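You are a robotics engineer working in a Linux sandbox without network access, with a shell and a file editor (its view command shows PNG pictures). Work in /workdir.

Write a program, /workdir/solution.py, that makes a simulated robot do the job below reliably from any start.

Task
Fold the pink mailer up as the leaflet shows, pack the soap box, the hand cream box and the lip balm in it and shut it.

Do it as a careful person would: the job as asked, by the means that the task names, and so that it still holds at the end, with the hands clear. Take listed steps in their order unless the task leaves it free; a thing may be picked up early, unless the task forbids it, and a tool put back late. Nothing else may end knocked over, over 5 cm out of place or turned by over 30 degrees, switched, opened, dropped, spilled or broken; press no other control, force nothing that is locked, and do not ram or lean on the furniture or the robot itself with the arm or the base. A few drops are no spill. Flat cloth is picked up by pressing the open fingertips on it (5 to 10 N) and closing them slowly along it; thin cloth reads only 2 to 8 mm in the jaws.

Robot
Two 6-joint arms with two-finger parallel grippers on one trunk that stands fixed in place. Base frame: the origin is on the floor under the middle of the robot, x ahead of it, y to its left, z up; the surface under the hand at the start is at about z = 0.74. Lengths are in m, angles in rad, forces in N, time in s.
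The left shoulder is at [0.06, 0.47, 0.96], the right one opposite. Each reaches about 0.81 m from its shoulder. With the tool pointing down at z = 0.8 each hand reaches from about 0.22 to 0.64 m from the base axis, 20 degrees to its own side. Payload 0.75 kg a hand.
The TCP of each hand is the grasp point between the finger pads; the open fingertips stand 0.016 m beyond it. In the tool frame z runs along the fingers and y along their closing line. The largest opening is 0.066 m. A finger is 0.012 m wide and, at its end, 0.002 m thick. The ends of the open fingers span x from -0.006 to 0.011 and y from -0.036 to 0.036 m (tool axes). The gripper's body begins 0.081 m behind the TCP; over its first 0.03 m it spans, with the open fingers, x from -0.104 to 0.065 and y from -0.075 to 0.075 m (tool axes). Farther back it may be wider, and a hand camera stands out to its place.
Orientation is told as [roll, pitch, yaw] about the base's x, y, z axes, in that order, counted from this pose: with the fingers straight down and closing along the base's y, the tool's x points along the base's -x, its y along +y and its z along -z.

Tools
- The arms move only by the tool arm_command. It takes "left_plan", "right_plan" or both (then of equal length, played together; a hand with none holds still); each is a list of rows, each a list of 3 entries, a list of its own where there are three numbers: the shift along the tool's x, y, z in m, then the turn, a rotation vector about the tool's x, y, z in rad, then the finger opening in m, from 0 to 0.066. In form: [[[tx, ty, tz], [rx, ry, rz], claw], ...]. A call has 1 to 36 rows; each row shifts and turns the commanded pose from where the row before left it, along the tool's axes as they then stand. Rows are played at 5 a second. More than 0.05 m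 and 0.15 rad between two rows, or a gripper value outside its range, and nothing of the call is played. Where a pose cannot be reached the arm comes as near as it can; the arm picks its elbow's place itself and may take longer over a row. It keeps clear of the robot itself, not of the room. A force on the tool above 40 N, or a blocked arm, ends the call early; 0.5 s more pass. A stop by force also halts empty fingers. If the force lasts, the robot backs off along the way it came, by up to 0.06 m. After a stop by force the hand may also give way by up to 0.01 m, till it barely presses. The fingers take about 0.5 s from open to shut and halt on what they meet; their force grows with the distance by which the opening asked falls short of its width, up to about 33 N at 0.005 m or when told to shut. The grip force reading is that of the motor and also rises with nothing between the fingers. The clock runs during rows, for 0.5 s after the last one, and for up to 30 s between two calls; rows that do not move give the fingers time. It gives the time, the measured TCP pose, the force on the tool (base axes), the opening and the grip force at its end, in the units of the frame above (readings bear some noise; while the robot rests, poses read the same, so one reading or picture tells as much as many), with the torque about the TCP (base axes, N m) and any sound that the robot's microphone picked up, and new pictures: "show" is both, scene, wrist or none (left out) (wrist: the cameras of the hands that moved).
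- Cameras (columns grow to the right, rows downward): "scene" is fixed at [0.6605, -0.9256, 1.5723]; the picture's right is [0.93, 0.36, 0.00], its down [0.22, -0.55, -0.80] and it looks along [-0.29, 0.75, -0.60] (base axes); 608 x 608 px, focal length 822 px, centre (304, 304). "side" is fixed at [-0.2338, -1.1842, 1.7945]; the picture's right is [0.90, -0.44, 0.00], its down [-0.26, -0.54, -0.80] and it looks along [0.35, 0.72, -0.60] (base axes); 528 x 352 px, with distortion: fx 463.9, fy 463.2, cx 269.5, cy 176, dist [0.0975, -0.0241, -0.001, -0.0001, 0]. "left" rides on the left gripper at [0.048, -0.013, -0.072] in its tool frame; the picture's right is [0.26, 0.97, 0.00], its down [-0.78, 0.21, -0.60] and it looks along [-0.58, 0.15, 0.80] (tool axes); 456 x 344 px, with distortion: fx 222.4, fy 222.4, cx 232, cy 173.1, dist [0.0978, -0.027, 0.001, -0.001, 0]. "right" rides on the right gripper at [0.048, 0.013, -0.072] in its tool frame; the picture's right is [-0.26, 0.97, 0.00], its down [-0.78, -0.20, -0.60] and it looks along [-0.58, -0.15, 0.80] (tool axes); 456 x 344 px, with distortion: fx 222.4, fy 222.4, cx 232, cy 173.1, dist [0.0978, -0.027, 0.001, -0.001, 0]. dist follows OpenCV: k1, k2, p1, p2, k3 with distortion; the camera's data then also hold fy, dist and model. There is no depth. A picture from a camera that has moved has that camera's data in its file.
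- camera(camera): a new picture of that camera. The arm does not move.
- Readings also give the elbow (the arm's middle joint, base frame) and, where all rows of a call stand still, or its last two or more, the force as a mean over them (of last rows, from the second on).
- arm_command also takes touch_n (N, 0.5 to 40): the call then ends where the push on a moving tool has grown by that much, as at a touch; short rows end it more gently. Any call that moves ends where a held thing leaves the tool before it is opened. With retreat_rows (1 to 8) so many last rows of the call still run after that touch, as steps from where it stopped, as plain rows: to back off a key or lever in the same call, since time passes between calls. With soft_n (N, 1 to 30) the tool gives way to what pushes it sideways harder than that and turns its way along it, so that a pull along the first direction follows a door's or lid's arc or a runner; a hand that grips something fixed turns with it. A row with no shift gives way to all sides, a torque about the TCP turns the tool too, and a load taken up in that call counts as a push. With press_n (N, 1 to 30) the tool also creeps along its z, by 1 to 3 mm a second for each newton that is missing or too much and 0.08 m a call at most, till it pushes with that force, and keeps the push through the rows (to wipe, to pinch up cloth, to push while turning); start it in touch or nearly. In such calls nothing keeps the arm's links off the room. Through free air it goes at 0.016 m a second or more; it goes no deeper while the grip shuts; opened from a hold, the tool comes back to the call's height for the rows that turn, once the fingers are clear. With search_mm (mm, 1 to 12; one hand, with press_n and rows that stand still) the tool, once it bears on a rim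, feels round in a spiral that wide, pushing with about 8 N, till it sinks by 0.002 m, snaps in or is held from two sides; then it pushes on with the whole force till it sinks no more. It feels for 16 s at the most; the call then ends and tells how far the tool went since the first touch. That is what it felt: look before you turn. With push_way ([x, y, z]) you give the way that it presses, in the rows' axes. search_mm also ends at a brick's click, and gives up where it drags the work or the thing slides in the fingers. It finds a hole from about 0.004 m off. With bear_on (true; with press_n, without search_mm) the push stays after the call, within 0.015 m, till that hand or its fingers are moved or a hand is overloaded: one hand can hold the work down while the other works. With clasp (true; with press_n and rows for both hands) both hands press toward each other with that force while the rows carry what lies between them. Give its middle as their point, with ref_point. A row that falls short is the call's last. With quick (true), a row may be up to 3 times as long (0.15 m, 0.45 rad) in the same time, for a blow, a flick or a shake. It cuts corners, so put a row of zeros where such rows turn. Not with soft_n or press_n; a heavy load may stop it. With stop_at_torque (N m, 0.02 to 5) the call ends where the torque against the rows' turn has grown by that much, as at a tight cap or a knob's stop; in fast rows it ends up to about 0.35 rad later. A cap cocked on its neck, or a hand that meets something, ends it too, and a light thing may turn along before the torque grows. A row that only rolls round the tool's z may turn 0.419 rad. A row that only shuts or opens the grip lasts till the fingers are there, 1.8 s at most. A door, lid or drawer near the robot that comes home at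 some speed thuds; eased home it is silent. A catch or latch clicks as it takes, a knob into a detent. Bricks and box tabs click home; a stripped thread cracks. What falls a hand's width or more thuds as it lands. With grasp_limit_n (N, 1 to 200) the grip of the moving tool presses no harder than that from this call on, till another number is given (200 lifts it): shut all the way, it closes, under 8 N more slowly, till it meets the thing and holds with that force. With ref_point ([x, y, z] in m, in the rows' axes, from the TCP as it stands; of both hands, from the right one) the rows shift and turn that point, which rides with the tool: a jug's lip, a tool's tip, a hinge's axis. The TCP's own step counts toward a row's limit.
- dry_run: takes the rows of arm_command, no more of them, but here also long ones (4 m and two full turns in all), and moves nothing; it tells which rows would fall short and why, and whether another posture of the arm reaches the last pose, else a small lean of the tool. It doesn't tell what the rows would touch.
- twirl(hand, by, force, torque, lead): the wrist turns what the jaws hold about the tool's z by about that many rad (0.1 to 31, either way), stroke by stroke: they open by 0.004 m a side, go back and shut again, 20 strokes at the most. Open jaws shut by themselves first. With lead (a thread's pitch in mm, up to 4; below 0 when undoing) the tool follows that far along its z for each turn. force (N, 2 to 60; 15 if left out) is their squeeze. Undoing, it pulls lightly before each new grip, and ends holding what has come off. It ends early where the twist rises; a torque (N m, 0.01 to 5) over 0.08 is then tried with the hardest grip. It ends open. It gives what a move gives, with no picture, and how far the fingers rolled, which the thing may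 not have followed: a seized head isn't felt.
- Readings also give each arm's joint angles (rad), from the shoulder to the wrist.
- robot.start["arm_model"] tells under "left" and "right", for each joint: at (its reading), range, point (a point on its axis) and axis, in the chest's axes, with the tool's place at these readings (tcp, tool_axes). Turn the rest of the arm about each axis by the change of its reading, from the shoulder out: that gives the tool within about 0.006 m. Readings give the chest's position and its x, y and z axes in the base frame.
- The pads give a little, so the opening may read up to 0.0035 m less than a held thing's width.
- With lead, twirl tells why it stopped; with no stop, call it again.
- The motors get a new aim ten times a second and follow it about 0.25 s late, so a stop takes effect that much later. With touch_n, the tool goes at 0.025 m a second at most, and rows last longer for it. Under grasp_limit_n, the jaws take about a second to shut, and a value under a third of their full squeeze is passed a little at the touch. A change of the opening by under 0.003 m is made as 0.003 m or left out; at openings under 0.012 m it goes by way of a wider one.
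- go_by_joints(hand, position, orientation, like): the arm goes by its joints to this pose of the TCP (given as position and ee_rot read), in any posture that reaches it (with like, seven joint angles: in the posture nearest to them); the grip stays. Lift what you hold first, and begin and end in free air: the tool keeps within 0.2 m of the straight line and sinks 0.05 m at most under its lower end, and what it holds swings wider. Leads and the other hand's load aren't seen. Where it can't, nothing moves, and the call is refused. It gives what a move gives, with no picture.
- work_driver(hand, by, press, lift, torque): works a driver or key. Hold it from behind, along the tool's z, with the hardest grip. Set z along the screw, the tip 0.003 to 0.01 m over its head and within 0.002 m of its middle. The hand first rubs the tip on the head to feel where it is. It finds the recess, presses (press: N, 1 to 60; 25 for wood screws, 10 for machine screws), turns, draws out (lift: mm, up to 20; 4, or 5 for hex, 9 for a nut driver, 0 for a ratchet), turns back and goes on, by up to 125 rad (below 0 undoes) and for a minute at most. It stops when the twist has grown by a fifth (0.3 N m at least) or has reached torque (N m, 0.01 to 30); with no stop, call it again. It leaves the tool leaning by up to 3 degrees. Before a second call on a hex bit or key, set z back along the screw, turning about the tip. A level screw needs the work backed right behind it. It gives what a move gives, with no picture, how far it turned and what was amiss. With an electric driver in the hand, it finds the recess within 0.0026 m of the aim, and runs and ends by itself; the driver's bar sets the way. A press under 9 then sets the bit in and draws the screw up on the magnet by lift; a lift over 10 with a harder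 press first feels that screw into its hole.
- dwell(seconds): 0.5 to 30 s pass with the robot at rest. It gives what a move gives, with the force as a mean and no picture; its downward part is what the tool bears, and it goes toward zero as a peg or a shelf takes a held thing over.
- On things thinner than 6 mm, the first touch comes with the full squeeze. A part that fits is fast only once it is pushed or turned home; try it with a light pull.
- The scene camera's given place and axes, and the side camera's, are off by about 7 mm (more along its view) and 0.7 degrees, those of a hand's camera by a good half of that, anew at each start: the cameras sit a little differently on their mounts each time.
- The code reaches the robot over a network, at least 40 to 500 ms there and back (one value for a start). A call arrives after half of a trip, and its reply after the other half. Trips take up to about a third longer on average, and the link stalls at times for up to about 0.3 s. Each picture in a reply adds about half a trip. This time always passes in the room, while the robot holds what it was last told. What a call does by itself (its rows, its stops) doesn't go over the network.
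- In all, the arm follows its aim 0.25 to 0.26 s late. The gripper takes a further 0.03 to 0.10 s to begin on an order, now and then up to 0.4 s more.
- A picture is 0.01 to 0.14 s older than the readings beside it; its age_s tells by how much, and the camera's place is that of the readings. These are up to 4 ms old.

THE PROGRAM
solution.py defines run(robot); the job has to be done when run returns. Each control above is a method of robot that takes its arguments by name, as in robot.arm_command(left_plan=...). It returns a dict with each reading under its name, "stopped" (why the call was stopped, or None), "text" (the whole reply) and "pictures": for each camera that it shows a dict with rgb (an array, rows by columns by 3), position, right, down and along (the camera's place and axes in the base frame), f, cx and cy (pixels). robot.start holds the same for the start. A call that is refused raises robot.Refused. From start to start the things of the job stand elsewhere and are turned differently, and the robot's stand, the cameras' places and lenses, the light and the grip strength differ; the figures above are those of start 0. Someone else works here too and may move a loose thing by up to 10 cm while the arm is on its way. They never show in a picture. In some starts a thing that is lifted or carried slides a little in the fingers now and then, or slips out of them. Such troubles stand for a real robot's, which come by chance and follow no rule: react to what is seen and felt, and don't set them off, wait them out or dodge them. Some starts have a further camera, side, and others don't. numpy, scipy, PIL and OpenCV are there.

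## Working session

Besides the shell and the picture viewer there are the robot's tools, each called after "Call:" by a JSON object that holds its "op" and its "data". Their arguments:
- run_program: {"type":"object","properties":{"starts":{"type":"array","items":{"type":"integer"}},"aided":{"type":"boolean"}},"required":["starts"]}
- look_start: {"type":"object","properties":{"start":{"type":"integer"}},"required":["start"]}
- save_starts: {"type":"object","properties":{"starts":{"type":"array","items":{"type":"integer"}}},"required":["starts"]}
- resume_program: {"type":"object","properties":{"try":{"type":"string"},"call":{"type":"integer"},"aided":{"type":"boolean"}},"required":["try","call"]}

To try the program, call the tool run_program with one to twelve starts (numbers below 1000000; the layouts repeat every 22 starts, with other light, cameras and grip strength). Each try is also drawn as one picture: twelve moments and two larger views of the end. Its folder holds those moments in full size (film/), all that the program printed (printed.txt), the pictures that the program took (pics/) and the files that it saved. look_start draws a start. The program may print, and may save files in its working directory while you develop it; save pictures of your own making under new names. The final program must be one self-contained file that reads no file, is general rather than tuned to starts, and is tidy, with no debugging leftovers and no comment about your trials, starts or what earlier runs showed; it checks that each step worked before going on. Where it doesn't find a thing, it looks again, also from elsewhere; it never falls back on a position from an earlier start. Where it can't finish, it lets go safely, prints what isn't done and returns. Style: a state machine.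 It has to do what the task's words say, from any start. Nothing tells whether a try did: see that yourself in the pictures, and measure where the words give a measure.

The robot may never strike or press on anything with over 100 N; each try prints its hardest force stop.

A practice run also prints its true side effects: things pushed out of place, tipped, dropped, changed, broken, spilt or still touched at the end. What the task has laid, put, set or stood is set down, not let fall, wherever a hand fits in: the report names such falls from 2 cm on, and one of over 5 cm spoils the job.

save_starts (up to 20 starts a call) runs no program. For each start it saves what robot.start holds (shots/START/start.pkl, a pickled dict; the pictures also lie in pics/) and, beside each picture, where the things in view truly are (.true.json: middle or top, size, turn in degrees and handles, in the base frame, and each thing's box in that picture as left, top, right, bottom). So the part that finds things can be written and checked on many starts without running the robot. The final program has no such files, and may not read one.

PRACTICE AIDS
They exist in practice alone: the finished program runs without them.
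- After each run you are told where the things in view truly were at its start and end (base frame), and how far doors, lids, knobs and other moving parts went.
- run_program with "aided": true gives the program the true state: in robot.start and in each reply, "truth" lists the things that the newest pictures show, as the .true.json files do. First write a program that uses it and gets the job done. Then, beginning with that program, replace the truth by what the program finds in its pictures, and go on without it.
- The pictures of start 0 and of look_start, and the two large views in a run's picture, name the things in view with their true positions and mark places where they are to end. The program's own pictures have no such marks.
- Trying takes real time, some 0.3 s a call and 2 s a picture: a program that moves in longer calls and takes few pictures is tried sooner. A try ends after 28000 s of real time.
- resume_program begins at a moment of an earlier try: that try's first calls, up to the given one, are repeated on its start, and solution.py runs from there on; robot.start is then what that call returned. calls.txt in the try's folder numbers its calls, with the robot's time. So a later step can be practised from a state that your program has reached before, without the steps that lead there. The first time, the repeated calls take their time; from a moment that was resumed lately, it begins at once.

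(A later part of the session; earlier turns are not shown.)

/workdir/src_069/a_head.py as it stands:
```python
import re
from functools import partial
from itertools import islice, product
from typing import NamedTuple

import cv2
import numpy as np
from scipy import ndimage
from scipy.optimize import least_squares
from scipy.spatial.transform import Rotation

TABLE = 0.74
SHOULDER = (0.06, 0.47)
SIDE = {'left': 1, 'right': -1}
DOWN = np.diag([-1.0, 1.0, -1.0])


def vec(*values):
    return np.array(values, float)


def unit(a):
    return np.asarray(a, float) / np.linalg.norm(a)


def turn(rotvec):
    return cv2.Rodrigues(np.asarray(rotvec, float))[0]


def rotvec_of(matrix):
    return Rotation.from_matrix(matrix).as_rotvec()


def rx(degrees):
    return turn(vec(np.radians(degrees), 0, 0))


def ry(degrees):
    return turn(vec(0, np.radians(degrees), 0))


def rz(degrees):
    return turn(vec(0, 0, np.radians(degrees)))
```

```bash
cd /workdir; python sm.py 092
```

```text
092_start130 shut@718 | END done
092_start131 room@40['MISHAP the lip balm is not where it was'] scan@48#1 room@64#1['MISHAP the lip balm is not where it was'] scan@85#2 room@101#2 front@263['MISHAP the fingers missed the card'] front@334#1['MISHAP the fingers missed the card'] front@352#2['MISHAP the fingers missed the card'] front@371#3 front@438#4 | HALT
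092_start132 room@40['MISHAP the fingers missed the lip balm'] scan@65#1 room@81#1 front@243 front@287#1 cream@615['MISHAP the hand cream box is not where it was'] cream@628#1['MISHAP the hand cream box is not where it was'] cream@656#2 balm@704['MISHAP an item slipped out of the fingers'] balm@728#1 shut@814 | END done
092_start134 shut@682 | END done
092_start137 cream@533['MISHAP an item slipped out of the fingers', 'thud'] cream@554#1['MISHAP an item slipped out of the fingers'] cream@591#2 balm@638['MISHAP an item slipped out of the fingers'] balm@657#1['MISHAP the lip balm is not where it was'] balm@685#2 shut@776 | END done
092_start138 cream@651['MISHAP the hand cream box is not where it was'] cream@663#1 shut@778 | END done
092_start139 wings@668['MISHAP a hand cannot get there'] wings@678#1 shut@719 | END done
092_start141 room@40['MISHAP the fingers missed the soap box'] scan@53#1 room@69#1 shut@648 | END done
092_start143 balm@643['MISHAP an item slipped out of the fingers', 'thud'] balm@661#1 shut@745 | END done
092_start145 shut@649 | END done
092_start146 soap@601['MISHAP the soap box is not where it was'] soap@613#1 cream@663['MISHAP an item slipped out of the fingers', 'thud'] cream@681#1 balm@730['MISHAP an item slipped out of the fingers'] balm@747#1 shut@831 | END done
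092_start148 balm@611['MISHAP the lip balm is not where it was'] balm@624#1 shut@705 | END done
```

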